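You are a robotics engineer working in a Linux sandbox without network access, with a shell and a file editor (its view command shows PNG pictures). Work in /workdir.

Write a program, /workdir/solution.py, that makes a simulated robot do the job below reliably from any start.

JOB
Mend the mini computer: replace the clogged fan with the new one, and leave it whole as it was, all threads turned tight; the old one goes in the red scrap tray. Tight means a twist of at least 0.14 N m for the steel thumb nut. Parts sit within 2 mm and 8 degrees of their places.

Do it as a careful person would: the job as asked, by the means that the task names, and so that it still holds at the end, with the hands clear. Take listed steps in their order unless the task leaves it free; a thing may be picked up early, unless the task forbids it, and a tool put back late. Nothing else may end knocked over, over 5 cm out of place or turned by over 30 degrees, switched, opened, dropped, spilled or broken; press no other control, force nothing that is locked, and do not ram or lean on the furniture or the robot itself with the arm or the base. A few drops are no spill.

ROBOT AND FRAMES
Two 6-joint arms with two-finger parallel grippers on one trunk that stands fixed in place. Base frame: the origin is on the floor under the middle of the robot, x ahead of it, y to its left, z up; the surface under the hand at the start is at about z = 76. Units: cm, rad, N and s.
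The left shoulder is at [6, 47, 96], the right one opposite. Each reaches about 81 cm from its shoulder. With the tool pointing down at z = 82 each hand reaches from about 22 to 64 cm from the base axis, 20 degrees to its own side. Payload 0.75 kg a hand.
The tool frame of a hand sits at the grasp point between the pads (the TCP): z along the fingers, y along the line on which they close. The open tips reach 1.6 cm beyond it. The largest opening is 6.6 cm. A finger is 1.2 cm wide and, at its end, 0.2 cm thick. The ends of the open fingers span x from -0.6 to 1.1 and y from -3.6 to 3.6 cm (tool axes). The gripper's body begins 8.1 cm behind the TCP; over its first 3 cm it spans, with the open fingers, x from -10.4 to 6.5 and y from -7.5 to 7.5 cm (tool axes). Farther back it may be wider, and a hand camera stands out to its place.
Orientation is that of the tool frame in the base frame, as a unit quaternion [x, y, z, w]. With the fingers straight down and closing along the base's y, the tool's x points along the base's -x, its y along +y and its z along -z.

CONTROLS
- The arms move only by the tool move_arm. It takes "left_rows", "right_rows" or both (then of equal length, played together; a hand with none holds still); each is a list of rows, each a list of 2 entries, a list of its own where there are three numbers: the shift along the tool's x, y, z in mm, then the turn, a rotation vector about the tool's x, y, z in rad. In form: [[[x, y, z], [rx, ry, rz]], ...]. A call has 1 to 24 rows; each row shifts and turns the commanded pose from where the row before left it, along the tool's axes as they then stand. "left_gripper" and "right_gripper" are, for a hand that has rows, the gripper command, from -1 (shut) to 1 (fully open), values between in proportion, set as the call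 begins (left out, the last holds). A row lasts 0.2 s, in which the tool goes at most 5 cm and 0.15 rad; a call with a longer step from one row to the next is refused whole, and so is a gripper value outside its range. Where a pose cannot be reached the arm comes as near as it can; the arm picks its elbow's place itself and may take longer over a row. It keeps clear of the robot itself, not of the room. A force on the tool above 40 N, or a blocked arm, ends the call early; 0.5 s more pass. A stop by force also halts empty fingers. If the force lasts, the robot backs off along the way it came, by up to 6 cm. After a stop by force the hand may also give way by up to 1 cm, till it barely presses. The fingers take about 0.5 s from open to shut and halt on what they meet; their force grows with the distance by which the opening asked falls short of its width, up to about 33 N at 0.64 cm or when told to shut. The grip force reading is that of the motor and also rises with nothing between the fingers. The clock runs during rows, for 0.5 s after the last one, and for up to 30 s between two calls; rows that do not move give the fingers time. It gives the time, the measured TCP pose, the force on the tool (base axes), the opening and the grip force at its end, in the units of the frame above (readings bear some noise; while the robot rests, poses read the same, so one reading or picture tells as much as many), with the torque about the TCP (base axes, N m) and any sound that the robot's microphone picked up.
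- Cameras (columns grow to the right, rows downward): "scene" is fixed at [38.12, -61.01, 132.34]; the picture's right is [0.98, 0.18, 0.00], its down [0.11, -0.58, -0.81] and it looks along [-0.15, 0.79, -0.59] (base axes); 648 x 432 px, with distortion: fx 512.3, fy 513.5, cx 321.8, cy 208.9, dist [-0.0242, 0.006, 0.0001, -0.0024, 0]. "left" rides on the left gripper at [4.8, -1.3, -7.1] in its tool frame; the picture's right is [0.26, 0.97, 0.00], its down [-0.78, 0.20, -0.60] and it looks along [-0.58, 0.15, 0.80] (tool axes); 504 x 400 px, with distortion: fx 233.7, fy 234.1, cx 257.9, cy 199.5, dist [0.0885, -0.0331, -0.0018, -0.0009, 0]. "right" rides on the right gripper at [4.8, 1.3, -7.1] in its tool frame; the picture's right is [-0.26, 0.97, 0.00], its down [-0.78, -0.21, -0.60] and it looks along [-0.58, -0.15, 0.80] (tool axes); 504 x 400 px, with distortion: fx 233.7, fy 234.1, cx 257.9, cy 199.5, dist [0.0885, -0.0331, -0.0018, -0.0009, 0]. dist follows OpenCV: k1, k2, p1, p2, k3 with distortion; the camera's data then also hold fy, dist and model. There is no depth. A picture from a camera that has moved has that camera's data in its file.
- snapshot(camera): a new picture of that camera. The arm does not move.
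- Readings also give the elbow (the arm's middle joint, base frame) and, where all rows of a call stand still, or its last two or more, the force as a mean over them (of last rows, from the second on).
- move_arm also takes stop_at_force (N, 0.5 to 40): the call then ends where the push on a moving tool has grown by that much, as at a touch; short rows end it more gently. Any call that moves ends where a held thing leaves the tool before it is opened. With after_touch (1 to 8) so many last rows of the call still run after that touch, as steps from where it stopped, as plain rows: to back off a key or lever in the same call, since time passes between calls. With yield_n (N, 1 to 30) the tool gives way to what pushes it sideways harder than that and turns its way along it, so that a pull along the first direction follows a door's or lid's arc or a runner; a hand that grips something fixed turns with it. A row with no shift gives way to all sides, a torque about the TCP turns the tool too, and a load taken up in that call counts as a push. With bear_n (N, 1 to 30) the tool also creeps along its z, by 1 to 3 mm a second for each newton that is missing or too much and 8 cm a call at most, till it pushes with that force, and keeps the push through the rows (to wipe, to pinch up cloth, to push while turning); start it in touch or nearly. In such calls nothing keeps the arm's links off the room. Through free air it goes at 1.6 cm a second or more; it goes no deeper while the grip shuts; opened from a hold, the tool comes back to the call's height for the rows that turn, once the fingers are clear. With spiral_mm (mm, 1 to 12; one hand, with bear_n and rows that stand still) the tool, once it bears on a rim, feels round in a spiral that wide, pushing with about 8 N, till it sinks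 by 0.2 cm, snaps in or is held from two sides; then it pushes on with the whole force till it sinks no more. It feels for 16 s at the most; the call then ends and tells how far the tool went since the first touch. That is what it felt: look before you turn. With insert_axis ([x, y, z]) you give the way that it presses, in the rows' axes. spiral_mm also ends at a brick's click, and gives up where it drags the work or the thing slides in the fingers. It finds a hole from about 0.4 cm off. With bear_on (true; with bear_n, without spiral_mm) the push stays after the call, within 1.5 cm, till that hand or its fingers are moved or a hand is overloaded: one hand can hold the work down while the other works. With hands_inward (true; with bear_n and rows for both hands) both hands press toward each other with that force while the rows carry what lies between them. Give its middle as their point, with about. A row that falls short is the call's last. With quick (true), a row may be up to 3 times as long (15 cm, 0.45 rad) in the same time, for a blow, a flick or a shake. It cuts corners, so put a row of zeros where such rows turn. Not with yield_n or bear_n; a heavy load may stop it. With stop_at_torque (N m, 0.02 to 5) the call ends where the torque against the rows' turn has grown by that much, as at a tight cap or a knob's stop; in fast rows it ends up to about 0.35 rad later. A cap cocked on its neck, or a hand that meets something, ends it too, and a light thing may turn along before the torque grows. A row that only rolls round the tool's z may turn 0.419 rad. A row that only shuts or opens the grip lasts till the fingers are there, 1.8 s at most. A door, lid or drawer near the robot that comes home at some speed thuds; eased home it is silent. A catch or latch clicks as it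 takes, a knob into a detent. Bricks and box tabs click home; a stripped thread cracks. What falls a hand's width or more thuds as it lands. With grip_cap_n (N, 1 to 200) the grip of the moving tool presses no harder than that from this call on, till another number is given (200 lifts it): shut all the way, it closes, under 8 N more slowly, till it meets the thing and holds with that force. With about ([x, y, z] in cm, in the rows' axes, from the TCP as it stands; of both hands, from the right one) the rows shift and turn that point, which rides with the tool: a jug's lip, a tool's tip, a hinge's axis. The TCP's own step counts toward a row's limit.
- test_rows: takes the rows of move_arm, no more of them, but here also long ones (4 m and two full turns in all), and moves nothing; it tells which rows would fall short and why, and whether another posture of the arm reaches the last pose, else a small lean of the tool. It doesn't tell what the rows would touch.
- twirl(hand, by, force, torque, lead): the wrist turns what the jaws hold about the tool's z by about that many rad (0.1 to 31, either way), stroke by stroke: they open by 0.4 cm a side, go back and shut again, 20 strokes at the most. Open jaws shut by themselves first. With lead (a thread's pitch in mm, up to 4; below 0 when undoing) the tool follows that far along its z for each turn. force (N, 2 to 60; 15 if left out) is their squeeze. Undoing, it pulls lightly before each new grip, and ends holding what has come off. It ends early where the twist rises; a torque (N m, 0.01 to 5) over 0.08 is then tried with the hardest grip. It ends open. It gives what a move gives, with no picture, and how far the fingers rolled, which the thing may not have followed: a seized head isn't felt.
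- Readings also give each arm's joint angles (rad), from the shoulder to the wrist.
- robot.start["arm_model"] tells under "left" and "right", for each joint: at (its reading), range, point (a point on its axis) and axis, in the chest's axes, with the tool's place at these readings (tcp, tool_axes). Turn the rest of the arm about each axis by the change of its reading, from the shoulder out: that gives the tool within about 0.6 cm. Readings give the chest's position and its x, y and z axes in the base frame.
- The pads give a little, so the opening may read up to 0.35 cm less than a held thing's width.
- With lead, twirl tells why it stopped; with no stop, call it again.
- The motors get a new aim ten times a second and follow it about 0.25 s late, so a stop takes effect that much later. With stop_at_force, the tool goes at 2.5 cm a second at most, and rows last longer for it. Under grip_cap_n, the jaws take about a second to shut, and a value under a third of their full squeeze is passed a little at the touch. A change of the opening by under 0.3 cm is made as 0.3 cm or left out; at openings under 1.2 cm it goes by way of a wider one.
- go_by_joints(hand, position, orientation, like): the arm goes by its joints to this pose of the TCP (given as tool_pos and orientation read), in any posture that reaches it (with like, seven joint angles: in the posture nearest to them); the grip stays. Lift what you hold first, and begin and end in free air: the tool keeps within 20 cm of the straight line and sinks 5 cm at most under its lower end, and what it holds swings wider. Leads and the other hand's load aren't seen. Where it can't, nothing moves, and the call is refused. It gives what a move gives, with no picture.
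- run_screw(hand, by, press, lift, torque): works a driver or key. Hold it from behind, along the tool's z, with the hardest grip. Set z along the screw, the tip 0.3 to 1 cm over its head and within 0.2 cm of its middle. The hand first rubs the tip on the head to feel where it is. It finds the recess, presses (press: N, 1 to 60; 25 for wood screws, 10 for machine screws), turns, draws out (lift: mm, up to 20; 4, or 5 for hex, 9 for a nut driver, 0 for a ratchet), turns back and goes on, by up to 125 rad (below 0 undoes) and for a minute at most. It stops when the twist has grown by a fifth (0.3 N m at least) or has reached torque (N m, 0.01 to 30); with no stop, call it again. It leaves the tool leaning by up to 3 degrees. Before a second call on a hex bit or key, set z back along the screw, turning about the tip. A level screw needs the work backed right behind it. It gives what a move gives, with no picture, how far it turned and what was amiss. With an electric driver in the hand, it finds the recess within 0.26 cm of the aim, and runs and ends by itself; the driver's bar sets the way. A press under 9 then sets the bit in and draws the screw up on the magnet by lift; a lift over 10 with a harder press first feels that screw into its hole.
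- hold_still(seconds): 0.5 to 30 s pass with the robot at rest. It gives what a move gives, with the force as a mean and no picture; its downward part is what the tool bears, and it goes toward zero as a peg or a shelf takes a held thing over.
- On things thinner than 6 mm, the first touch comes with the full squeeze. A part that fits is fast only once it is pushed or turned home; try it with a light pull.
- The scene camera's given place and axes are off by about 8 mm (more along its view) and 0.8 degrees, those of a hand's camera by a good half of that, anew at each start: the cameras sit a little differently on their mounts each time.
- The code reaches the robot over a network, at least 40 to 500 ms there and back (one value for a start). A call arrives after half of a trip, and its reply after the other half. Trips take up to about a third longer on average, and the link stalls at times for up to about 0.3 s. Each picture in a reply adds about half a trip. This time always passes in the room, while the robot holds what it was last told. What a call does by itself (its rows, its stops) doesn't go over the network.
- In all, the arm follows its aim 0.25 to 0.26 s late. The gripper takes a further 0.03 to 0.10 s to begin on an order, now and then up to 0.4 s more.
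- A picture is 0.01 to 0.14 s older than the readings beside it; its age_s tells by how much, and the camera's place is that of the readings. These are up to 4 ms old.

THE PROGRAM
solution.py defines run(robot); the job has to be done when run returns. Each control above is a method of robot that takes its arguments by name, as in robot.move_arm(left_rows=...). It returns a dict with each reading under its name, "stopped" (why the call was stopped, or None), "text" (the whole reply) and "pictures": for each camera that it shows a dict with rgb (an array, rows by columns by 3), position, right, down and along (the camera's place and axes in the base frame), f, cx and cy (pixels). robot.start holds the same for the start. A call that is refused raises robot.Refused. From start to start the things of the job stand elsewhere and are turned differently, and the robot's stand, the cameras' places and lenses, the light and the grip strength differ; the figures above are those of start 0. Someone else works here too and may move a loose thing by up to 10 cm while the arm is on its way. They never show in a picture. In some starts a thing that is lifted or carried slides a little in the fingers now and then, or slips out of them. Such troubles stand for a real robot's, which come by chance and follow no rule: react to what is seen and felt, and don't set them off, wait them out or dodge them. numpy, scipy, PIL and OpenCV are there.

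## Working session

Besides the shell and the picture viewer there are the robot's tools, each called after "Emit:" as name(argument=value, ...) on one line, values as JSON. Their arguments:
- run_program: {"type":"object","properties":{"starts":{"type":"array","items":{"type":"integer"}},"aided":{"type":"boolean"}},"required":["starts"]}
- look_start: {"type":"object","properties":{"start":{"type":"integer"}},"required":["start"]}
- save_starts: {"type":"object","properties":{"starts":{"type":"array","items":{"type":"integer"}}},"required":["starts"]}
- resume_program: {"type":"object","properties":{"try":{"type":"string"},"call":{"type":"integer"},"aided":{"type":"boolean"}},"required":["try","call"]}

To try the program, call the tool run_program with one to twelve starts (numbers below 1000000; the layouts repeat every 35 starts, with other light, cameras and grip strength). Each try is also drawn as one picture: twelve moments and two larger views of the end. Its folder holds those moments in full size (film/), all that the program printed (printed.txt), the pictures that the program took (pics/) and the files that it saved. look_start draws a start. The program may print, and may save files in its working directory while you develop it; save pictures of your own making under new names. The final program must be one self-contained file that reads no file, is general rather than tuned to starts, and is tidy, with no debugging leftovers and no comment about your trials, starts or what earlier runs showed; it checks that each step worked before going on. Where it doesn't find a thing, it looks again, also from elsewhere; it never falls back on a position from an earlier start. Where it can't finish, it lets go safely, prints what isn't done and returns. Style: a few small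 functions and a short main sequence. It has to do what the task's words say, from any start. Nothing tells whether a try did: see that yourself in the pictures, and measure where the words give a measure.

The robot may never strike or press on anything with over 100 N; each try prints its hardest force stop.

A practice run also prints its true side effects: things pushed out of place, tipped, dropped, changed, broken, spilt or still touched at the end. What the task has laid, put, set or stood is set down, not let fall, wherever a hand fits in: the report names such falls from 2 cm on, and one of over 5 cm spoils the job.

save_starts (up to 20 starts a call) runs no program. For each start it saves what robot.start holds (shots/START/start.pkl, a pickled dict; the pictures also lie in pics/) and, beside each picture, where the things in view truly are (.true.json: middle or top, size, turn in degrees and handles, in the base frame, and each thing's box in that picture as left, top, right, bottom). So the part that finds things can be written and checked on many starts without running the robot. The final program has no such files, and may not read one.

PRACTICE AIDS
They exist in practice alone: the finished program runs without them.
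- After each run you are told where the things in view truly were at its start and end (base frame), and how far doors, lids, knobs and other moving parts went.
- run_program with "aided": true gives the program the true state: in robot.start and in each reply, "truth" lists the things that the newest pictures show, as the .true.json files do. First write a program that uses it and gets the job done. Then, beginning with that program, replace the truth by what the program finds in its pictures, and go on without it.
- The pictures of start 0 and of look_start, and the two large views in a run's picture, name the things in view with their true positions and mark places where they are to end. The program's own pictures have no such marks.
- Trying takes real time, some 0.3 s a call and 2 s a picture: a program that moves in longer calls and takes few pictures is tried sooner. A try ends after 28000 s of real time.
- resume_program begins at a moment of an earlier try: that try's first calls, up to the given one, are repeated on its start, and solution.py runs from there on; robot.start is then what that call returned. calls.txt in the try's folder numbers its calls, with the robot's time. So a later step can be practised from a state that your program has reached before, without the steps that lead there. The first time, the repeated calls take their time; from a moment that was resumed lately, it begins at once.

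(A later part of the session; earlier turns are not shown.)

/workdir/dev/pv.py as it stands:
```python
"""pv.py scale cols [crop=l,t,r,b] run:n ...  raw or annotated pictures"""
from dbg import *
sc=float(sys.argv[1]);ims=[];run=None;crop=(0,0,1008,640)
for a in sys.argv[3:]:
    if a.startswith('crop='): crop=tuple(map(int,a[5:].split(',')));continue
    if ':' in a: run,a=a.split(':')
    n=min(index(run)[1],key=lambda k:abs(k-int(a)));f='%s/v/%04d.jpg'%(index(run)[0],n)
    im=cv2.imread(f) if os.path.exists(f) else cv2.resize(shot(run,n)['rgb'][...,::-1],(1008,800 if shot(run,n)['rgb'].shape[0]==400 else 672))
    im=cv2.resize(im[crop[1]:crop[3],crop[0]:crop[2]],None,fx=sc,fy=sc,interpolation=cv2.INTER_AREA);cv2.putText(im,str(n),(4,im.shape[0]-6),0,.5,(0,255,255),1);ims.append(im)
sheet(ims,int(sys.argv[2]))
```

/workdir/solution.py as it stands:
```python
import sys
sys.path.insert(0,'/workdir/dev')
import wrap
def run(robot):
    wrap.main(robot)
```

```bash
cd /workdir/dev; cat src/c_picture.py src/f_table.py; cat dbg.py
```

```text
# ---------------------------------------------------------------- pictures

class Picture:
    """A picture, scaled so that the wooden top reads about (1, 1, 1), and the matching of edge models in it."""

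    def __init__(self, shot):
        self.shot = shot
        rgb = cv2.GaussianBlur(shot["rgb"].astype(np.float32), (0, 0), .7)
        red, green, blue = rgb.reshape(-1, 3).T
        wood = (red > 1.1 * blue) & (red < 1.4 * green) & (green > .97 * blue) & (green > 50)
        self.image = rgb / (np.median(rgb.reshape(-1, 3)[wood], 0) if wood.sum() > 500 else np.float32([170, 150, 130]))
        self.hidden = np.pad(np.zeros(np.subtract(rgb.shape[:2], 6), np.uint8), 3, constant_values=1)
        self.camera = from_axes(shot["position"], shot["right"], shot["down"], shot["along"])

    def project(self, points):
        """Pixels of points that are given in the camera's frame."""
        k1, k2, p1, p2, k3 = map(float, self.shot["dist"])
        depth = np.maximum(points[..., 2], .5)
        x, y = np.clip(points[..., 0] / depth, -1.6, 1.6), np.clip(points[..., 1] / depth, -1.6, 1.6)
        r = x * x + y * y
        gain = 1 + r * (k1 + r * (k2 + r * k3)) + 2 * (p1 * y + p2 * x)
        return np.stack([self.shot["f"] * (x * gain + p2 * r) + self.shot["cx"],
                         self.shot["fy"] * (y * gain + p1 * r) + self.shot["cy"]], -1)

    @staticmethod
    def read(image, pixels):
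        return cv2.remap(image, pixels.astype(np.float32), None, cv2.INTER_LINEAR, borderMode=cv2.BORDER_REPLICATE)

    def cover(self, pixels):
        """Leave out the hull of these pixels."""
        hull = cv2.convexHull(np.round(pixels).astype(np.int32))
        cv2.fillConvexPoly(self.hidden, hull, 1)
        cv2.polylines(self.hidden, [hull], True, 1, 8)

    def hide(self, pose, corners):
        points = apply(inv(self.camera) @ pose, corners)
        if points[:, 2].min() > 2:
            self.cover(self.project(points))

    def plain(self):
        """Where bare wood shows. Faint edges and tints, as shadows and grain make them, count only if they join strong ones."""
        level = self.image.mean(2)
        red, _, blue = (cv2.blur(self.image, (3, 3)).transpose(2, 0, 1) - level) / (level + .1) * (self.shot["rgb"][..., 0] < 245)
        step = cv2.morphologyEx(np.log(level + .4), cv2.MORPH_GRADIENT, np.ones((3, 3)))
        odd = np.max([step / .1, blue / .11, red / .3, 4 - level / .07], 0) * (1 - self.hidden)
        parts = cv2.connectedComponents(np.uint8(odd > 1))[1]
        return np.uint8(~np.isin(parts, parts[odd > 2]))

    def off_colour(self, thing, pose):
        """How much the colours tell against a thing at a pose (camera frame): its skin must not be green like the
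        circuit board, and of the fans only the clean one has a hub far brighter than its blades."""
        if thing.skin is None:
            return 0
        skin, hub = (self.read(self.image, self.project(apply(pose, points))[None])[0] for points in (thing.skin, HUB))
        wrong_fan = thing.clean is not None and thing.clean != (np.median(hub.mean(1)) > 4.5 * np.median(skin.mean(1)))
        return np.mean(skin @ [-1.25, 2, -1.25] > .02) + .45 * wrong_fan

    @staticmethod
    def response(edges, change):
        """How well colour changes (..., edge, rgb) agree with the contrast expected at the edges."""
        weights = edges[:, 6:10].astype(np.float32)
        return np.einsum("...ec,ec->...e", change, weights[:, :3]) + weights[:, 3] * np.abs(change @ np.full(3, 1 / 3, np.float32))

    @staticmethod
    def faces(edges, eyes):
        """Which edges show to cameras at these points of the model's frame."""
        return eyes @ edges[:, 10:].T >= (edges[:, :3] * edges[:, 10:]).sum(1)

    def contrast(self, edges, places, height, width):
        """For many places at once: how well the colours to both sides of the model's edges suit it."""
        view = inv(self.camera)
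        cos, sin, zero = np.cos(places[:, 2]), np.sin(places[:, 2]), 0 * places[:, 2]
        turns = view[:3, :3] @ np.array([[cos, -sin, zero], [sin, cos, zero], [zero, zero, zero + 1]]).transpose(2, 0, 1)
        origins = apply(view, np.c_[places[:, :2], zero + TABLE + height])
        outward = width * np.cross(edges[:, 3:6], [0, 0, 1])
        inner, outer = (self.project(np.float32(points) @ np.float32(turns).transpose(0, 2, 1) + np.float32(origins[:, None]))
                        for points in (edges[:, :3] - outward, edges[:, :3] + outward))
        facing = self.faces(edges, -np.einsum("nij,ni->nj", turns, origins))
        seen = facing & (self.read(self.hidden, inner) + self.read(self.hidden, outer) == 0)
        response = self.response(edges, self.read(self.image, inner) - self.read(self.image, outer))
        return (seen * response / (np.abs(response) + .12)).sum(1) / np.maximum(seen.sum(1), .6 * facing.sum(1) + 1)

    def scan(self, edges, height, middle, span, keep=4):
        """The likeliest distinct places within span (x, y, yaw) of middle, searched from coarse to fine."""
        radius = norm(edges[:, :2], axis=1).max()
        unit = np.array([1, 1, 1 / radius])
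        width = min(.6, radius / 4)
        places = middle + np.array(list(itertools.product(*[width * u * np.arange(-(s // (width * u)), s // (width * u) + 1)
                                                            for s, u in zip(span, unit)])))
        for level in range(3):
            some = edges[::max(1, len(edges) // (50 << level))]
            scores = np.concatenate([self.contrast(some, part, height, width) for part in np.array_split(places, len(places) // 4000 + 1)])
            places, width = places[np.argsort(-scores)], width / 2
            if level < 2:
                around = np.array(list(itertools.product(*[(-1, 0, 1) if s else (0,) for s in span]))) * width * unit
                places = np.unique((places[:150, None] + around).reshape(-1, 3).round(4), axis=0)
        best = []
        while len(places) and len(best) < keep:
            best.append(places[0])
            places = places[norm((places - places[0]) / unit, axis=1) > .45]
        return best

    def find_edges(self, edges, pose, reach):
        """For each edge of a model at a pose (camera frame): its pixel, its normal, the way to the nearest
        suitable edge in the picture, the weight of that find, and whether the edge is in view."""
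        pixels = self.project(apply(pose, edges[:, :3]))
        along = self.project(apply(pose, edges[:, :3] + .01 * edges[:, 3:6])) - pixels
        along /= norm(along, axis=1)[:, None] + 1e-12
        normals = along[:, ::-1] * [-1, 1]
        offsets = np.arange(-reach - 1.5, reach + 1.6, .5)
        profile = sum(self.read(self.image, pixels + k * along + offsets[:, None, None] * normals) for k in (-1, 0, 1)) / 3
        slope = np.maximum(self.response(edges, profile[:-2] - profile[2:]), 0)
        peaks = (slope[1:-1] >= slope[:-2]) & (slope[1:-1] > slope[2:])
        offsets, each = offsets[2:-2], np.arange(len(edges))
        best = np.argmax(peaks * np.sqrt(slope[1:-1]) * np.exp(-.5 * (offsets / (.7 * reach + .5)) ** 2)[:, None], 0)
        before, top, after = (slope[best + k, each] for k in range(3))
        ways = offsets[best] + .25 * np.clip((before - after) / np.minimum(before - 2 * top + after, -1e-9), -1, 1)
        seen = self.faces(edges, inv(pose)[:3, 3]) & (self.read(self.hidden, pixels[None])[0] == 0)
        return pixels, normals, ways, seen * peaks[best, each] * top ** 2 / (top ** 2 + .02 ** 2), seen

    def fit(self, edges, pose_for, start, reach=5):
        """Fit pose_for(x) to the picture, x being of unit variance beforehand. Gives the score, x and its covariance."""
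        x, identity = np.array(start, float), np.eye(len(start))
        for reach in np.geomspace(reach, 1.5, 7):
            pose = pose_for(x)
            pixels, normals, ways, weights, seen = self.find_edges(edges, pose, reach)
            slopes = np.array([((self.project(apply(pose_for(x + 1e-4 * unit), edges[:, :3])) - pixels) * normals).sum(1) * 1e4
                               for unit in identity])
            change = 0 * x
            for _ in range(4):
                trust = weights / (1 + ((ways - change @ slopes) / (.3 * reach)) ** 2) ** 2 / 1.5 ** 2
                information = (slopes * trust) @ slopes.T + identity
                change = np.linalg.solve(information, slopes @ (trust * ways) - x)
            x += change
        hits = weights @ np.exp(-.5 * ((ways - change @ slopes) / .7) ** 2)
        return hits / max(seen.sum(), .4 * self.faces(edges, inv(pose)[:3, 3]).sum() + 1), x, inv(information)


class Top:
    """A map of where the table top is bare."""

    CELL, CORNER = .25, np.array([18, -48])

    def __init__(self):
        self.cells = np.dstack([*(np.indices((220, 384)) * self.CELL + self.CORNER[:, None, None]), np.full((220, 384), TABLE)])
        self.bare = np.zeros((220, 384), bool)

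    def survey(self, picture, reach, things):
        """Enter what a picture shows within reach of its camera, leaving out what these things hide."""
        for thing in things:
            picture.hide(thing.pose, thing.corners() * (1 + .6 / thing.size))
        points = apply(inv(picture.camera), self.cells)
        pixels = picture.project(points)
        plain = picture.read(cv2.erode(picture.plain(), np.ones((3, 3))), pixels) > 0
        seen = (picture.read(picture.hidden, pixels) == 0) & (points[..., 2] > 1) & (norm(points, axis=2) < reach)
        seen = cv2.erode(seen.astype(np.uint8), np.ones((3, 3))) > 0
        self.bare[seen] = plain[seen]

    def greyness(self, picture, things):
        """By how much each cell of the bare top is greyer than all round it, as a stray nut makes it."""
        for thing in things:
            picture.hide(thing.pose, thing.corners())
        points = apply(inv(picture.camera), self.cells + [0, 0, 1.4])
        pixels = picture.project(points)
        red, _, blue = picture.image.transpose(2, 0, 1)
        grey = cv2.GaussianBlur(picture.read((blue - red) / (picture.image.mean(2) + .1) * (1 - picture.hidden), pixels), (0, 0), 1)
        around = cv2.dilate(grey, cv2.circle(np.zeros((15, 15), np.uint8), (7, 7), 7, 1))
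        bare = cv2.morphologyEx(self.bare.astype(np.uint8), cv2.MORPH_CLOSE, np.ones((13, 13)))
        return (grey - around) * bare * (picture.read(picture.hidden, pixels) == 0) * (points[..., 2] > 1) * (norm(points, axis=2) < 34)

    def forget_specks(self):
        self.bare = cv2.morphologyEx(np.uint8(self.bare), cv2.MORPH_CLOSE, np.ones((4, 4))) > 0

    def distance(self, thing):
        return thing.distance(self.cells + [0, 0, thing.lie[0]])

    def clear(self, thing, margin=1.2):
        self.bare |= self.distance(thing) < margin

    def room(self, points, things, lifted):
        """How far points are from anything or the top's edge, counting these things in and the lifted one out."""
        bare = self.bare | (lifted.place is not None and self.distance(lifted) < 1.2)
        beside = np.zeros_like(bare)
        for thing in things:
            bare &= self.distance(thing) > .1
            beside |= self.distance(thing) < 4
        parts = cv2.connectedComponents(np.pad(bare[1:-1, 1:-1], 1).astype(np.uint8), connectivity=4)[1]
        top = parts == np.bincount(parts[beside & (parts > 0)], minlength=2)[1:].argmax() + 1
        room = cv2.distanceTransform(top.astype(np.uint8), cv2.DIST_L2, 5) * self.CELL
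        return Picture.read(room, (points[..., 1::-1] - self.CORNER[::-1]) / self.CELL)


import sys,time,json,pickle,os;sys.path.insert(0,'/workdir/dev')
from sol import *
np.set_printoptions(precision=2,suppress=True,linewidth=200)
def draw(p,M=None,T=None,sc=2,gam=.8,crop=None,text=''):
    im=cv2.resize((255*(p.shot['rgb'][...,::-1]/255)**gam).astype(np.uint8),None,fx=sc,fy=sc,interpolation=cv2.INTER_CUBIC)
    if M is not None:
        px,n,way,w,seen=p.find_edges(M,T,1.5)
        for u,a,b,c in zip(px,way,w,seen):
            if c: cv2.circle(im,tuple(np.round((u+.5)*sc-.5).astype(int).tolist()),1,(0,255,0) if b>.4 and abs(a)<.8 else (255,0,255),-1)
        if crop:
            c=np.round(p.project(T[:3,3])*sc).astype(int);k=int(crop*sc);im=cv2.copyMakeBorder(im,k,k,k,k,0);c=np.clip(c,0,np.array(im.shape[1::-1])-2*k);im=im[c[1]:c[1]+2*k,c[0]:c[0]+2*k].copy()
    cv2.putText(im,text,(4,16),0,.55,(0,255,255),2)
    return im
def sheet(ims,cols):
    ims=list(ims)
    while len(ims)%cols: ims.append(0*ims[0])
    cv2.imwrite('/workdir/dev/o.png',np.vstack([np.hstack(ims[i:i+cols]) for i in range(0,len(ims),cols)]))
def start(s): return pickle.load(open(f'/workdir/shots/{s}/start.pkl','rb'))
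def true(s,cam,n):
    t=[x for x in json.load(open(f'/workdir/shots/{s}/pics/000_{cam}.true.json'))['things'] if x['name']==n and 'centre' in x]
    return t and t[0]
SD=np.array([1,1,1.5,.06,.06,.1])
def fit6(p,M,T0,reach=5,SD=SD):
    f=lambda x:T0@frame((SD*x)[:3],(SD*x)[3:]);sc,x,_=p.fit(M,f,np.zeros(6),reach);return sc,f(x)

import glob,functools
@functools.lru_cache(None)
def index(run):
    d=glob.glob('/workdir/runs/'+run)[0]
    ns=[int(l.split()[0]) for l in open(d+'/calls.txt') if 'snapshot' in l]
    fs=sorted((f for f in glob.glob(d+'/pics/*.png') if not os.path.basename(f).startswith('000')),key=lambda f:int(os.path.basename(f).split('_')[0]))
    return d,dict(zip(ns[::-1],fs[::-1]))
def shot(run,n):
    f=index(run)[1][n];j=json.load(open(f[:-4]+'.json'));j['rgb']=cv2.imread(f)[...,::-1];return j
def looks(run): return pickle.load(open(index(run)[0]+'/looks.pkl','rb'))
def ck(run,k): return pickle.load(open(index(run)[0]+'/ck/%d.pkl'%k,'rb'))[0]
def mapim(b,marks=(),sc=2):
    im=cv2.cvtColor((b.top.bare*160+40).astype(np.uint8),cv2.COLOR_GRAY2BGR)
    for t in b.others(): im[b.top.distance(t)<.1]=(0,140,255)
    for h in b.hands: im[np.abs(norm(b.top.cells[...,:2]-h.shoulder,axis=2)-58)<.15]=(255,0,0)
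    for m in marks: im[tuple(((np.array(m[:2])-b.top.CORNER)/.25).astype(int))]=(0,0,255)
    return cv2.resize(im[::-1,::-1],None,fx=sc,fy=sc,interpolation=cv2.INTER_NEAREST)
```

```bash
cd /workdir/runs; grep -H " examine " */log.txt | sed 's/  */ /g; s/\/log.txt://' | cut -c1-150; grep -n "examine" -A12 ../dev/wrap.py | head -60
```

```text
045_start6 332 601.4 examine True tip 0.00 [41.04 16.06 0. ] [0. 0. 0.] err [0.44 0.66 0. ] 0.0 tilt 0 [0.76 0.41 0.41 0.52]
045_start6 366 672.9 examine True tip 0.00 [37.57 12.14 0. ] [0. 0. 0.] err [0.57 0.64 0. ] 0.0 tilt 0 [0.81 0.44 0.42 0.53]
045_start6 399 739.3 examine True tip 0.00 [40.69 18.01 0. ] [0. 0. 0.] err [0.39 0.61 0. ] 0.0 tilt 0 [0.75 0.42 0.42 0.51]
045_start6 433 810.7 examine True tip 0.00 [38.71 12.93 0. ] [0. 0. 0.] err [0.51 0.53 0. ] 0.0 tilt 0 [0.78 0.43 0.42 0.51]
046_start6 313 558.7 examine True tip 0.00 [39.81 15.04 0. ] [0. 0. 0.] err [0.51 0.54 0. ] -0.0 tilt 0 [0.77 0.42 0.41 0.49]
046_start6 329 599.8 examine True tip 0.00 [34.94 10.83 0. ] [0. 0. 0.] err [0.64 0.53 0. ] 0.0 tilt 0 [0.78 0.42 0.43 0.5 ]
046_start6 367 686.9 examine True tip 1.57 [35.6 9.54 3.14] [0. 0. 0.] err [0.4 0.64 0.4 ] -0.0 tilt 90 [0.31 0.37 0.63 0.37]
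046_start6 406 776.9 examine True tip 0.00 [35.51 9.94 0. ] [0. 0. 0.] err [0.71 0.64 0. ] 0.0 tilt 0 [0.79 0.43 0.43 0.52]
047_start6 330 593.6 examine True tip 1.57 [40.23 16.8 1.4 ] [0. 0. 0.] err [0.13 1. 0.3 ] -0.0 tilt 90 [0.33 0.4 0.58 0.38]
047_start6 365 670.9 examine True tip 3.14 [38.76 16.24 0. ] [0. 0. 0.] [0.59 0.42 0.53 0.78]
047_start6 399 749.0 examine True tip 1.57 [39.12 16.26 3.49] [0. 0. 0.] err [0.02 0.66 0.3 ] 0.0 tilt 90 [0.36 0.36 0.53 0.45]
047_start6 432 824.6 examine True tip 0.00 [40.26 16.6 0. ] [0. 0. 0.] err [0.26 0.8 0. ] -0.0 tilt 0 [0.75 0.43 0.41 0.52]
047_start6 467 901.5 examine True tip 1.57 [50.17 20.62 0.7 ] [0. 0. 0.] err [0.27 0.92 0.1 ] 0.0 tilt 90 [0.34 0.39 0.6 0.42]
047_start6 506 986.3 examine True tip 3.14 [34.91 8.82 0. ] [0. 0. 0.] err [0.21 0.92 0. ] 0.0 tilt 180 [0.57 0.45 0.54 0.78]
047_start6 544 1068.3 examine True tip 1.57 [51.45 21.12 3.84] [0. 0. 0.] err [-0.05 0.42 0.2 ] 0.0 tilt 90 [0.35 0.43 0.57 0.47]
047_start6 578 1142.8 examine True tip 0.00 [46.09 21.28 0. ] [0. 0. 0.] err [0.09 0.48 0. ] 0.0 tilt 0 [0.78 0.44 0.43 0.54]
048_start4 641 1013.8 examine True tip 1.57 [40.56 18.16 3.84] [ 3.31 0.03 -0.01] err [-0.14 -0.34 0.21] -0.0 tilt 90 [0.38 0.38 0.53 0.43]
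048_start4 679 1097.8 examine True tip 0.00 [32.98 13.19 0. ] [0. 0. 0.] err [ 0.08 -0.31 0. ] 0.0 tilt 0 [0.76 0.43 0.42 0.53]
049_start15 462 845.7 examine True tip 1.57 [32.25 16.73 2.44] [0. 0. 0.] err [ 0.25 -0.17 0.4 ] -0.0 tilt 90 [0.3 0.34 0.56 0.36]
049_start15 490 918.5 examine True tip 1.57 [32.34 16.74 2.44] [0. 0. 0.] err [ 0.34 -0.16 0.4 ] -0.0 tilt 90 [0.3 0.33 0.56 0.37]
049_start15 518 991.5 examine True tip 1.57 [32.24 16.7 2.44] [0. 0. 0.] err [ 0.24 -0.2 0.4 ] -0.0 tilt 90 [0.28 0.36 0.56 0.35]
049_start15 546 1063.5 examine True tip 1.57 [32.23 16.7 2.44] [0. 0. 0.] err [ 0.23 -0.2 0.4 ] -0.0 tilt 90 [0.3 0.34 0.57 0.36]
049_start15 574 1136.8 examine True tip 1.57 [32.27 16.75 2.44] [0. 0. 0.] err [ 0.27 -0.15 0.4 ] -0.0 tilt 90 [0.32 0.35 0.56 0.35]
049_start15 602 1209.9 examine True tip 1.57 [32.25 16.78 2.44] [0. 0. 0.] err [ 0.25 -0.12 0.4 ] -0.0 tilt 90 [0.31 0.35 0.59 0.36]
049_start15 630 1283.6 examine True tip 1.57 [32.3 16.75 2.44] [0. 0. 0.] err [ 0.3 -0.15 0.4 ] -0.0 tilt 90 [0.27 0.36 0.57 0.39]
049_start15 658 1356.8 examine True tip 1.57 [32.3 16.83 2.44] [0. 0. 0.] err [ 0.3 -0.07 0.4 ] -0.0 tilt 90 [0.28 0.35 0.56 0.35]
049_start15 686 1431.6 examine True tip 1.57 [32.33 16.76 2.44] [0. 0. 0.] err [ 0.33 -0.14 0.4 ] -0.0 tilt 90 [0.33 0.34 0.57 0.37]
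049_start15 714 1504.6 examine True tip 1.57 [32.31 16.68 2.44] [0. 0. 0.] err [ 0.31 -0.22 0.4 ] -0.0 tilt 90 [0.3 0.34 0.57 0.36]
049_start15 742 1578.3 examine True tip 1.57 [32.25 16.78 2.44] [0. 0. 0.] err [ 0.25 -0.12 0.4 ] -0.0 tilt 90 [0.32 0.33 0.54 0.35]
049_start15 770 1650.9 examine True tip 1.57 [32.24 16.76 2.44] [0. 0. 0.] err [ 0.24 -0.14 0.4 ] -0.0 tilt 90 [0.27 0.34 0.58 0.35]
049_start15 798 1723.0 examine True tip 1.57 [32.24 16.71 2.44] [0. 0. 0.] err [ 0.24 -0.19 0.4 ] -0.0 tilt 90 [0.31 0.35 0.56 0.35]
050_start15 464 861.6 examine False tip 0.00 [31.47 4.24 2.62] [ 3.29 -0.01 0. ] err [ -0.83 -12.26 3.89] 0.0 tilt 64 [0.27 0.32 0.42 0.32]
050_start15 498 954.7 examine False tip 0.00 [36. -1.75 0. ] [0. 0. 0.] err [ -9.1 -14.75 0. ] 0.0 tilt 0 [0.17 0.2 0.27 0.22]
050_start15 524 1027.8 examine False tip 0.00 [36. -1.75 0. ] [0. 0. 0.] err [ -9.1 -14.75 0. ] 0.0 tilt 0 [0.19 0.19 0.27 0.24]
050_start15 550 1100.9 examine False tip 0.00 [36. -1.75 0. ] [0. 0. 0.] err [ -9.1 -14.75 0. ] 0.0 tilt 0 [0.19 0.2 0.26 0.26]
050_start15 576 1174.0 examine False tip 0.00 [36.25 -1.75 0. ] [0. 0. 0.] err [ -8.85 -14.75 0. ] 0.0 tilt 0 [0.17 0.19 0.26 0.24]
050_start15 602 1247.1 examine False tip 0.00 [36.25 -1.75 0. ] [0. 0. 0.] err [ -8.85 -14.75 0. ] 0.0 tilt 0 [0.19 0.2 0.27 0.26]
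050_start15 628 1320.6 examine False tip 0.00 [36. -1.75 0. ] [0. 0. 0.] err [ -9.1 -14.75 0. ] 0.0 tilt 0 [0.2 0.19 0.28 0.24]
050_start15 640 1353.8 examine False tip 0.00 [24.81 -2.46 2.62] [-0.01 0. -0.02] err [ -7.49 -18.96 0.59] -0.0 tilt 64 [0.25 0.29 0.41 0.27]
050_start15 663 1413.8 examine True tip 1.57 [ 36.96 -13.81 3.84] [ 0.01 -0.01 0.02] err [ -8.14 -26.81 0.01] 0.0 tilt 0 [0.36 0.43 0.52 0.47]
050_start15 695 1484.5 examine False tip 1.57 [ 37.74 -14.58 -2.44] [0.01 0.01 0.01] err [ -7.36 -27.58 0.01] -0.0 tilt 0 [0.28 0.33 0.42 0.35]
050_start15 731 1574.7 examine False tip 1.57 [36.25 -1.75 0. ] [0. 0. 0.] err [ -8.85 -14.75 0. ] 0.0 tilt 0 [0.18 0.19 0.25 0.26]
050_start15 757 1647.5 examine False tip 1.57 [36.25 -1.75 0. ] [0. 0. 0.] err [ -8.85 -14.75 0. ] 0.0 tilt 0 [0.17 0.2 0.26 0.25]
051_start15 467 830.5 examine False tip 0.00 [25.75 33. 0. ] [0 0 0] err [-6.45 17. 0.5 ] 0.0 tilt 44 [0.25 0.24 0.34 0.27]
051_start15 474 850.5 examine True tip 0.80 [32.53 15.82 2.44] [-0.07 0. 0. ] err [ 0.33 -0.18 0.43] 0.0 tilt 44 [0.38 0.67 0.42 0.35]
051_start15 512 933.9 examine True tip 0.00 [46.82 18.83 0. ] [0 0 0] err [ 0.42 -0.17 0. ] -0.0 tilt 0 [0.79 0.4 0.41 0.55]
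056_start40 558 1000.1 examine False tip 0.00 [57.75 25. 0. ] [0 0 0] err [11.95 12.1 0. ] 0.0 tilt 0 [0.24 0.25 0.36 0.29]
056_start40 565 1021.2 examine True tip 1.57 [36.75 5.24 3.84] [3.29 0. 0. ] err [-2.35 -2.96 0.19] 0.0 tilt 90 [0.4 0.45 0.56 0.45]
056_start40 594 1088.4 examine False tip 1.57 [44. 10. 0.] [0 0 0] err [-1.8 -2.9 0. ] 0.0 tilt 0 [0.14 0.17 0.26 0.21]
056_start40 601 1109.5 examine True tip 1.57 [37.14 2.47 3.84] [2.46 0. 0. ] err [-2.46 -2.83 -0.44] 0.0 tilt 90 [0.36 0.43 0.56 0.43]
056_start40 631 1179.5 examine True tip 1.57 [35.56 0.21 3.84] [0 0 0] err [-4.54 -4.79 -3.1 ] -0.0 tilt 90 [0.27 0.37 0.52 0.34]
056_start40 658 1251.0 examine False tip 1.57 [53.75 17.5 0. ] [0 0 0] err [7.95 4.6 0. ] 0.0 tilt 0 [0.13 0.14 0.22 0.19]
056_start40 665 1272.2 examine True tip 1.57 [35.74 2.82 2.44] [2.48 0. 0. ] err [-4.16 -1.78 -0.42] -0.0 tilt 90 [0.36 0.46 0.56 0.45]
056_start40 696 1342.6 examine False tip 1.57 [32.5 -2.5 0. ] [0 0 0] err [-7.4 -7. -3. ] -0.0 tilt 90 [0.25 0.28 0.35 0.32]
056_start40 703 1363.5 examine True tip 1.57 [37.05 1.7 1.05] [2.48 0. 0. ] err [-2.85 -2.8 -0.52] -0.0 tilt 90 [0.34 0.44 0.56 0.44]
056_start40 735 1440.6 examine False tip 1.57 [32.75 -3. 0. ] [0 0 0] err [-7.45 -7.4 -3. ] -0.0 tilt 90 [0.23 0.28 0.34 0.28]
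056_start40 742 1461.8 examine True tip 1.57 [36.63 1.56 4.19] [3.31 0. 0. ] err [-3.57 -2.84 0.31] 0.0 tilt 90 [0.4 0.45 0.55 0.47]
056_start40 775 1540.7 examine False tip 1.57 [32.75 -3. 0. ] [0 0 0] err [-7.45 -7.4 -3. ] -0.0 tilt 90 [0.23 0.26 0.35 0.25]
056_start40 782 1562.0 examine True tip 1.57 [37.34 1.56 1.05] [2.49 0. 0. ] err [-2.86 -2.84 -0.51] -0.0 tilt 90 [0.34 0.43 0.52 0.47]
056_start40 814 1639.6 examine True tip 1.57 [37.51 1.13 1.05] [2.5 0. 0. ] err [-3.19 -3.07 -0.8 ] 0.0 tilt 90 [0.35 0.43 0.53 0.44]
056_start40 847 1721.9 examine True tip 1.57 [37.41 1.13 1.05] [2.45 0. 0. ] err [-3.49 -3.17 -0.65] -0.0 tilt 90 [0.35 0.42 0.55 0.43]
056_start40 879 1799.1 examine False tip 1.57 [44. 10. 0.] [0 0 0] err [-1.8 -2.9 0. ] 0.0 tilt 0 [0.13 0.17 0.25 0.21]
056_start40 886 1820.2 examine True tip 1.57 [40.58 -1.47 1.05] [1.41 0. 0. ] err [-1.62 -2.77 -1.59] 0.0 tilt 90 [0.34 0.44 0.52 0.43]
056_start40 920 1905.5 examine False tip 1.57 [34.5 -1. 0. ] [0 0 0] err [-6.7 -4.3 -3.1] 0.0 tilt 90 [0.16 0.2 0.27 0.22]
056_start40 927 1926.6 examine True tip 1.57 [41.16 -0.38 1.05] [1.39 0. 0. ] err [-0.04 -3.68 -1.71] -0.0 tilt 90 [0.33 0.42 0.54 0.42]
056_start40 962 2015.0 examine True tip 1.57 [45.98 13.25 3.49] [0 0 0] err [0.18 0.35 0. ] 0.0 tilt 0 [0.41 0.38 0.46 0.36]
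056_start401000 2099.3 examine True tip 0.00 [45.07 18.59 0. ] [0 0 0] err [0.07 0.19 0. ] -0.0 tilt 0 [0.8 0.47 0.42 0.49]
056_start52 571 890.8 examine True tip 0.00 [45.62 9.82 0. ] [3.29 0. 0. ] err [ 0.02 -0.08 -0.81] -0.0 tilt 6 [0.66 0.44 0.42 0.45]
060_start64 198 305.6 examine True tip 0.00 [49.96 2.36 0. ] [0 0 0] err [ 0.26 -0.44 0. ] -0.0 tilt 0 [0.65 0.31 0.4 0.44]
060_start64 223 369.2 examine True tip 0.00 [50.16 2.32 0. ] [0 0 0] err [ 0.76 -0.48 0. ] 0.0 tilt 0 [0.6 0.31 0.38 0.4 ]
060_start64 250 437.7 examine True tip 0.00 [50.06 2.47 0. ] [0 0 0] err [ 0.66 -0.33 0. ] 0.0 tilt 0 [0.72 0.34 0.43 0.45]
060_start64 276 502.3 examine True tip 0.80 [51.14 4.14 1.4 ] [0 0 0] err [ 0.34 -0.26 0.5 ] -0.0 tilt 44 [0.32 0.68 0.38 0.3 ]
060_start64 320 599.3 examine True tip 0.00 [53.31 24.9 0. ] [0 0 0] err [0.31 0. 0. ] 0.0 tilt 0 [0.78 0.44 0.44 0.5 ]
061_start77 369 631.6 examine True tip 0.00 [44.1 5.64 0. ] [0 0 0] err [-0.2 -0.06 0. ] -0.0 tilt 0 [0.74 0.41 0.41 0.49]
062_start91 283 488.7 examine True tip 1.57 [52.62 41.16 3.14] [0 0 0] err [ 9.92 17.06 0. ] 0.0 tilt 0 [0.33 0.38 0.46 0.38]
062_start91 313 549.7 examine True tip 1.57 [53.02 40.04 3.14] [0 0 0] err [10.32 15.94 0. ] 0.0 tilt 0 [0.34 0.38 0.48 0.38]
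062_start91 343 610.2 examine True tip 1.57 [53.67 41.24 3.14] [0 0 0] err [10.97 17.14 0. ] 0.0 tilt 0 [0.34 0.37 0.46 0.35]
062_start91 373 671.2 examine True tip 1.57 [54.42 40.41 1.75] [0 0 0] err [11.72 16.31 0. ] -0.0 tilt 0 [0.34 0.36 0.49 0.38]
062_start91 405 739.2 examine True tip 1.57 [54.1 40.34 1.75] [0 0 0] err [11.4 16.24 0. ] -0.0 tilt 0 [0.34 0.4 0.48 0.37]
062_start91 437 807.4 examine True tip 1.57 [53.55 41.64 4.89] [0 0 0] err [10.85 17.54 0. ] -0.0 tilt 0 [0.36 0.38 0.47 0.36]
062_start91 478 891.4 examine True tip 0.00 [44.9 21.43 0. ] [0 0 0] err [-0.7 0.03 0. ] -0.0 tilt 0 [0.79 0.42 0.43 0.48]
92:    trace(sol,'examine_nut',lambda r,b,h,n:log('examine',bool(r),'tip %.2f'%n.tip,n.place,n.lie,err(n,n.pose),G.pop('post','')))
93-    fp=sol.fit_posture
94-    def fp2(p,n,tip,yaw):
95-        r=fp(p,n,tip,yaw);d=G.setdefault('pd',{});d.setdefault((tip,yaw),[]).append(r[0])
96-        if len(d)==38 and len(d[tip,yaw])==3: G['post']=np.array([max(np.mean(v) for k,v in d.items() if k[0]==t) for t in (0,.8,PI/2,PI)]);del G['pd']
97-        return r
98-    sol.fit_posture=fp2
99-    go,send=Arm.go,Arm.send
100-    def go2(h,goal,step=2.5,touching=False):
101-        rec=dict(side=h.side,n=G['n'],start=h.angles.copy(),was=h.wanted.copy(),aim0=h.aim.copy(),slack=h.slack.copy(),touching=touching,load=h.load and h.load.name,step=step)
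102-        try: go(h,goal,step,touching)
103-        finally: rec.update(end=h.angles.copy(),wanted=h.wanted.copy(),aims=last.get('aims'),J=h.chain(h.angles)[1]);G.setdefault('gos',[]).append(rec)
104-    rows=Arm.rows
```

```bash
cd /workdir/dev; python pv.py .42 3 062_start91:268 271 275 278 280 283
```

```text
(no output)
```

View /workdir/dev/o.png

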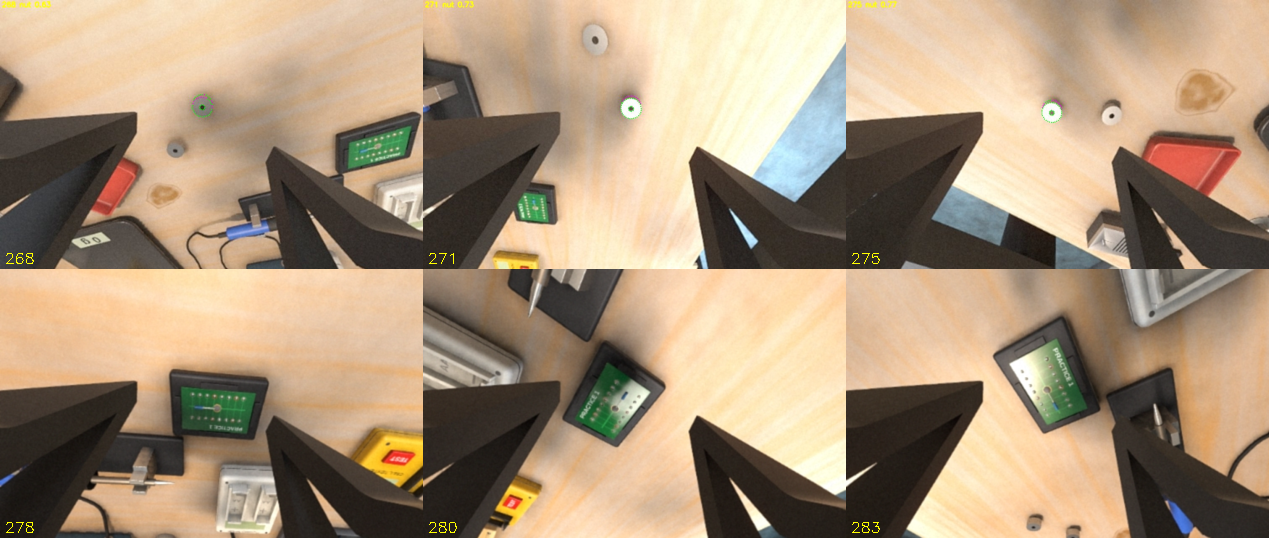

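```bash
cd /workdir/dev; cat wrap.py; cat res.sh; ls; head -c 1500 ../runs/047_start6/solution.py 2>/dev/null; ls ../runs/047_start6
```

```text
"""Dev harness: logging, truth errors, checkpoints."""
import sys,pickle,os,time,functools,traceback
sys.path.insert(0,'/workdir/dev')
import sol
from sol import *
from dbg import draw
G=dict(n=0,t=0,truth=[],depth=0,looks=[],reply=None)
LOG=None
def log(*a):
    print('%4d %6.1f '%(G['n'],G['t'])+'  '*G['depth']+' '.join(str(np.round(x,2)) if isinstance(x,(np.ndarray,float)) else str(x) for x in a),file=LOG,flush=True)
class Proxy:
    def __init__(s,r): s.r=r;s.start=r.start;s.Refused=r.Refused
    def __getattr__(s,name):
        f=getattr(s.r,name)
        def g(**k):
            G['n']+=1
            try: r=f(**k)
            except s.Refused as e: log('REFUSED',name,e);raise
            if name=='hold_still': log('hold',k)
            G['t']=r.get('t',G['t']) or G['t']
            if 'truth' in r and name=='snapshot': G['truth']=r['truth']
            if name!='snapshot': G['reply']=r
            h=[l for l in r['text'].split('\n') if 'heard' in l]
            if h or r['stopped']: log('!!',name,h,r['stopped'],[k for k in r if 'heard' in k or 'sound' in k])
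            return r
        return g
NAMES={'case':'mini computer case','lid':'vented lid','nut':'steel thumb nut','old fan':'clogged fan','new fan':'new fan','tray':'red scrap tray'}
def tr(thing,pose):
    t=[x for x in G['truth'] if x['name']==NAMES[thing.name] and 'centre' in x]
    if not t: return None
    t=min(t,key=lambda x:norm(np.array(x['centre'][:2])-pose[:2,3]))
    return t
def err(thing,pose):
    t=tr(thing,pose)
    if not t: return ''
    d=pose[:3,3]-[*t['centre'][:2],t['foot_top_z'][0]]
    return 'err %s %.1f tilt %s'%(np.round(d,2),np.degrees(wrap(place_of(pose)[2]-np.radians(t['yaw']),thing.period or 1e-9)),t['tilt'])
last={}
def keep(cls,name):
    f=getattr(cls,name)
    def g(*a,**k):
        last[name]=r=f(*a,**k);return r
    setattr(cls,name,g)
def save_pic(p,M,T,text):
    os.makedirs('v',exist_ok=True)
    cv2.imwrite('v/%04d.jpg'%G['n'],draw(p,M,T,2,text='%d %s'%(G['n'],text)),[1,85])
    G['looks'].append((G['n'],text,{k:v for k,v in p.shot.items() if k!='rgb'},p.camera,T,G['truth']))
def score_of(p,M,T):
    px,n,way,w,seen=p.find_edges(M,T,1.5)
    return w@np.exp(-.5*(way/.7)**2)/max(seen.sum(),.4*p.faces(M,inv(T)[:3,3]).sum()+1),seen.sum()
def nm(x):
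    return x.side if isinstance(x,Hand) else x.name if isinstance(x,Thing) else x if isinstance(x,(int,float,str)) else np.round(x[:3,3],2) if isinstance(x,np.ndarray) and x.shape==(4,4) else np.round(x,2) if isinstance(x,np.ndarray) and x.size<4 else ''
def trace(owner,name,after=None):
    f=getattr(owner,name)
    @functools.wraps(f)
    def g(*a,**k):
        if not after: log(name,*[nm(x) for x in a])
        G['depth']+=1
        try: r=f(*a,**k)
        finally: G['depth']-=1
        if after: after(r,*a,**k)
        return r
    setattr(owner,name,g)
def after_look(r,hand,thing,*a,**k):
    p=last['view'];T=inv(hand.pose@hand.mount)@thing.pose;s,n=score_of(p,thing.edges,T)
    log('look',hand.side,thing.name,bool(r),'s %.2f n %d'%(s,n),thing.place,thing.lie if thing.fallen else '',err(thing,thing.pose),'tool',(inv(thing.pose)@hand.pose)[:3,3])
    save_pic(p,thing.edges,T,'%s %.2f'%(thing.name,s))
def after_load(r,hand,*a,**k):
    p=last['view'];T=inv(hand.mount)@hand.in_hand;s,n=score_of(p,hand.load.edges,T)
    log('load',hand.side,hand.load.name,'s %.2f n %d'%(s,n),hand.in_hand[:3,3],'at',r[:3,3],'tilt %.1f'%np.degrees(np.arccos(min(1,r[2,2]))),err(hand.load,r))
    save_pic(p,hand.load.edges,T,'held %s %.2f'%(hand.load.name,s))
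def force(h): r=G['reply'];return r[h.side+'_ft_force'][2]
def install():
    keep(Hand,'view')
    def record(name):
        f=getattr(Hand,name)
        def g(h,*a,**k):
            import copy
            r,h.robot=h.robot,None;h.partner.robot=None;st=copy.deepcopy((h,a));h.robot=h.partner.robot=r
            out=f(h,*a,**k);st[0].angles=h.angles.copy();G.setdefault('calls',[]).append((G['n'],name,*st));return out
        setattr(Hand,name,g)
    record('look');record('check_load');record('left_behind')
    trace(Hand,'left_behind',lambda r,*a:log('left_behind',r,a[-1]))
    trace(Hand,'look',after_look);trace(Hand,'check_load',after_load)
    trace(Hand,'calibrate',lambda r,h:log('calibrate',h.side,h.mount_score,h.mount[:3,3]))
    trace(Arm,'press',lambda r,h,f:log('press',h.side,f,'F',force(h),'z %.2f'%h.pose[2,3]))
    trace(Arm,'grip',lambda r,h,f:log('grip',h.side,f,h.opening))
    trace(Arm,'roll',lambda r,h,f,*a,**k:log('roll',h.side,float(f),r,'tw %.3f'%G['reply'][h.side+'_wrist_torque'][2],'F',force(h),'q6 %.2f'%h.angles[5],'z %.2f'%h.pose[2,3]))
    for owner,names in ((Bench,'rest find approach take set_down park pass_on release spot'),(sol,'come_to_nut turn_nut lift_from_case shift_case bring_case_near take_upright right_nut drag_free lift_free check_lid recover find_nut let_go tidy_up plan_pull pull_old_fan put_on_nut')):
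        for n in names.split():
            if hasattr(owner,n): trace(owner,n)
    trace(sol,'examine_nut',lambda r,b,h,n:log('examine',bool(r),'tip %.2f'%n.tip,n.place,n.lie,err(n,n.pose),G.pop('post','')))
    fp=sol.fit_posture
    def fp2(p,n,tip,yaw):
        r=fp(p,n,tip,yaw);d=G.setdefault('pd',{});d.setdefault((tip,yaw),[]).append(r[0])
        if len(d)==38 and len(d[tip,yaw])==3: G['post']=np.array([max(np.mean(v) for k,v in d.items() if k[0]==t) for t in (0,.8,PI/2,PI)]);del G['pd']
        return r
    sol.fit_posture=fp2
    go,send=Arm.go,Arm.send
    def go2(h,goal,step=2.5,touching=False):
        rec=dict(side=h.side,n=G['n'],start=h.angles.copy(),was=h.wanted.copy(),aim0=h.aim.copy(),slack=h.slack.copy(),touching=touching,load=h.load and h.load.name,step=step)
        try: go(h,goal,step,touching)
        finally: rec.update(end=h.angles.copy(),wanted=h.wanted.copy(),aims=last.get('aims'),J=h.chain(h.angles)[1]);G.setdefault('gos',[]).append(rec)
    rows=Arm.rows
    def rows2(h,aims): last['aims']=np.array(aims);return rows(h,aims)
    Arm.go,Arm.rows=go2,rows2
    f=sol.attempt
    def attempt(bench,step,*a):
        G['step']=G.get('step',-1)+1
        if G['step']<G.get('skip',0): return True
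        if G['step']>=G.get('until',99): raise SystemExit
        robot=bench.robot;bench.robot=None
        for h in bench.hands:h.robot=None
        os.makedirs('ck',exist_ok=True);pickle.dump((bench,G['n']),open('ck/%d.pkl'%G['step'],'wb'))
        bench.robot=robot
        for h in bench.hands:h.robot=robot
        log('=== STEP',G['step'],step.__name__);G.setdefault('marks',[]).append('%d:%d'%(G['step'],G['n']))
        return f(bench,step,*a)
    sol.attempt=attempt
    def pr(*a):
        print(G['n'],*a);log('PRINT',*a);e=sys.exc_info()[1]
        if e is not None and not isinstance(e,Trouble): print('CRASH',traceback.format_exc(limit=-3));log(traceback.format_exc())
    sol.print=pr
def main(robot,resume=None,until=99,fix=None):
    global LOG
    LOG=open('log.txt','w');install();robot=Proxy(robot);G['until']=until;t0=time.process_time()
    if resume:
        bench,G['n']=pickle.load(open('/workdir/runs/%s/ck/%d.pkl'%resume,'rb'));G['skip']=resume[1]
        bench.robot=robot
        for h in bench.hands:h.robot=robot
        if fix: fix(bench)
        sol.Bench.__new__=lambda cls,*a:bench;sol.Bench.__init__=lambda *a:None
    try: sol.run(robot)
    except SystemExit: pass
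    except Exception: traceback.print_exc(limit=-4,file=sys.stdout);log(traceback.format_exc())
    finally:
        pickle.dump(G['looks'],open('looks.pkl','wb'));pickle.dump(G.get('gos'),open('gos.pkl','wb'));pickle.dump(G.get('calls'),open('calls.pkl','wb'))
        print('calls',G['n'],'t',G['t'],'cpu %.0f'%(time.process_time()-t0),' '.join(G.get('marks',[])))
def renew(bench):
    """Give a bench of an older checkpoint the present models."""
    new=object.__new__(sol.Bench);BENCH_INIT(new,bench.robot)
    edges={len(getattr(sol,k)):getattr(sol,k) for k in 'SHUT_CASE WALLS CLOGGED_CASE EMPTY_CASE CASE_ENDS'.split()}
    for k in 'case lid old_fan new_fan tray'.split():
        a,b=getattr(bench,k),getattr(new,k);b.place,b.lie,b.fallen=a.place,a.lie,a.fallen
        if k=='case': b.edges=edges[len(a.edges)]
        setattr(bench,k,b)
    for a,b in zip(bench.nuts,new.nuts): b.place,b.lie,b.fallen,b.undone=a.place,a.lie,a.fallen,(bench.undone[a] if hasattr(bench,'undone') else a.undone)
    bench.nuts=new.nuts
    if not hasattr(bench,'stand'): bench.stand=bench.case.place
BENCH_INIT=sol.Bench.__init__
# res.sh RUN STEP [UNTIL]
cat > /workdir/solution.py <<EOT
import sys
sys.path.insert(0,'/workdir/dev')
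import wrap
def run(robot):
    wrap.main(robot,resume=('$1',$2),until=${3:-99},fix=wrap.renew)
EOT
tail -1 /workdir/runs/$1/printed.txt
X.pkl
X2.pkl
__pycache__
a1
a1.py
a2
a2.py
a3
a3.py
a4.py
a5.py
arm1.py
base0.py
build.py
cam.py
chk.py
dbg.py
dry.py
dry1.txt
e1.py
e2.py
e3.py
ed.py
exp.py
f1.py
f2.py
f3.py
fit0.pkl
fit18.pkl
fit26.pkl
fit4.pkl
good_059.py
kin.py
lg.sh
lib2.py
lib3.py
lv.py
m.py
m2.py
mont.py
o.png
o1.png
p57.py
p58.py
p59.py
p61.py
pv.py
q.py
reach.py
rect.py
res.sh
scene0.png
scene1.png
scene2.png
sol.py
sol_probe.py
sol_wrap.py
src
src_034
src_038
src_039
src_047
src_052
src_056
src_061
summ.py
t1.py
t10.py
t11.py
t12.py
t13.py
t14.py
t15.py
t16.py
t17.py
t18.py
t19.py
t2.py
t20.py
t21.py
t22.py
t23.py
t24.py
t25.py
t26.py
t27.py
t28.py
t29.py
t3.py
t30.py
t31.py
t32.py
t33.py
t34.py
t35.py
t4.py
t5.py
t6.py
t7.py
t8.py
t9.py
tune.py
vis1.py
vv.py
wrap.py
import sys
sys.path.insert(0,'/workdir/dev')
import wrap,exp,sol
def run(robot):
    r=exp.which(robot,['039_start22','039_start6','039_start12','039_start14'],3)
    sol.take_off_lid=exp.tips([(0,2),(1,2)])
    wrap.main(robot,resume=(r,3))
calls.pkl
calls.txt
ck
film
film.png
gos.pkl
log.txt
looks.pkl
pics
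printed.txt
solution.py
v
```

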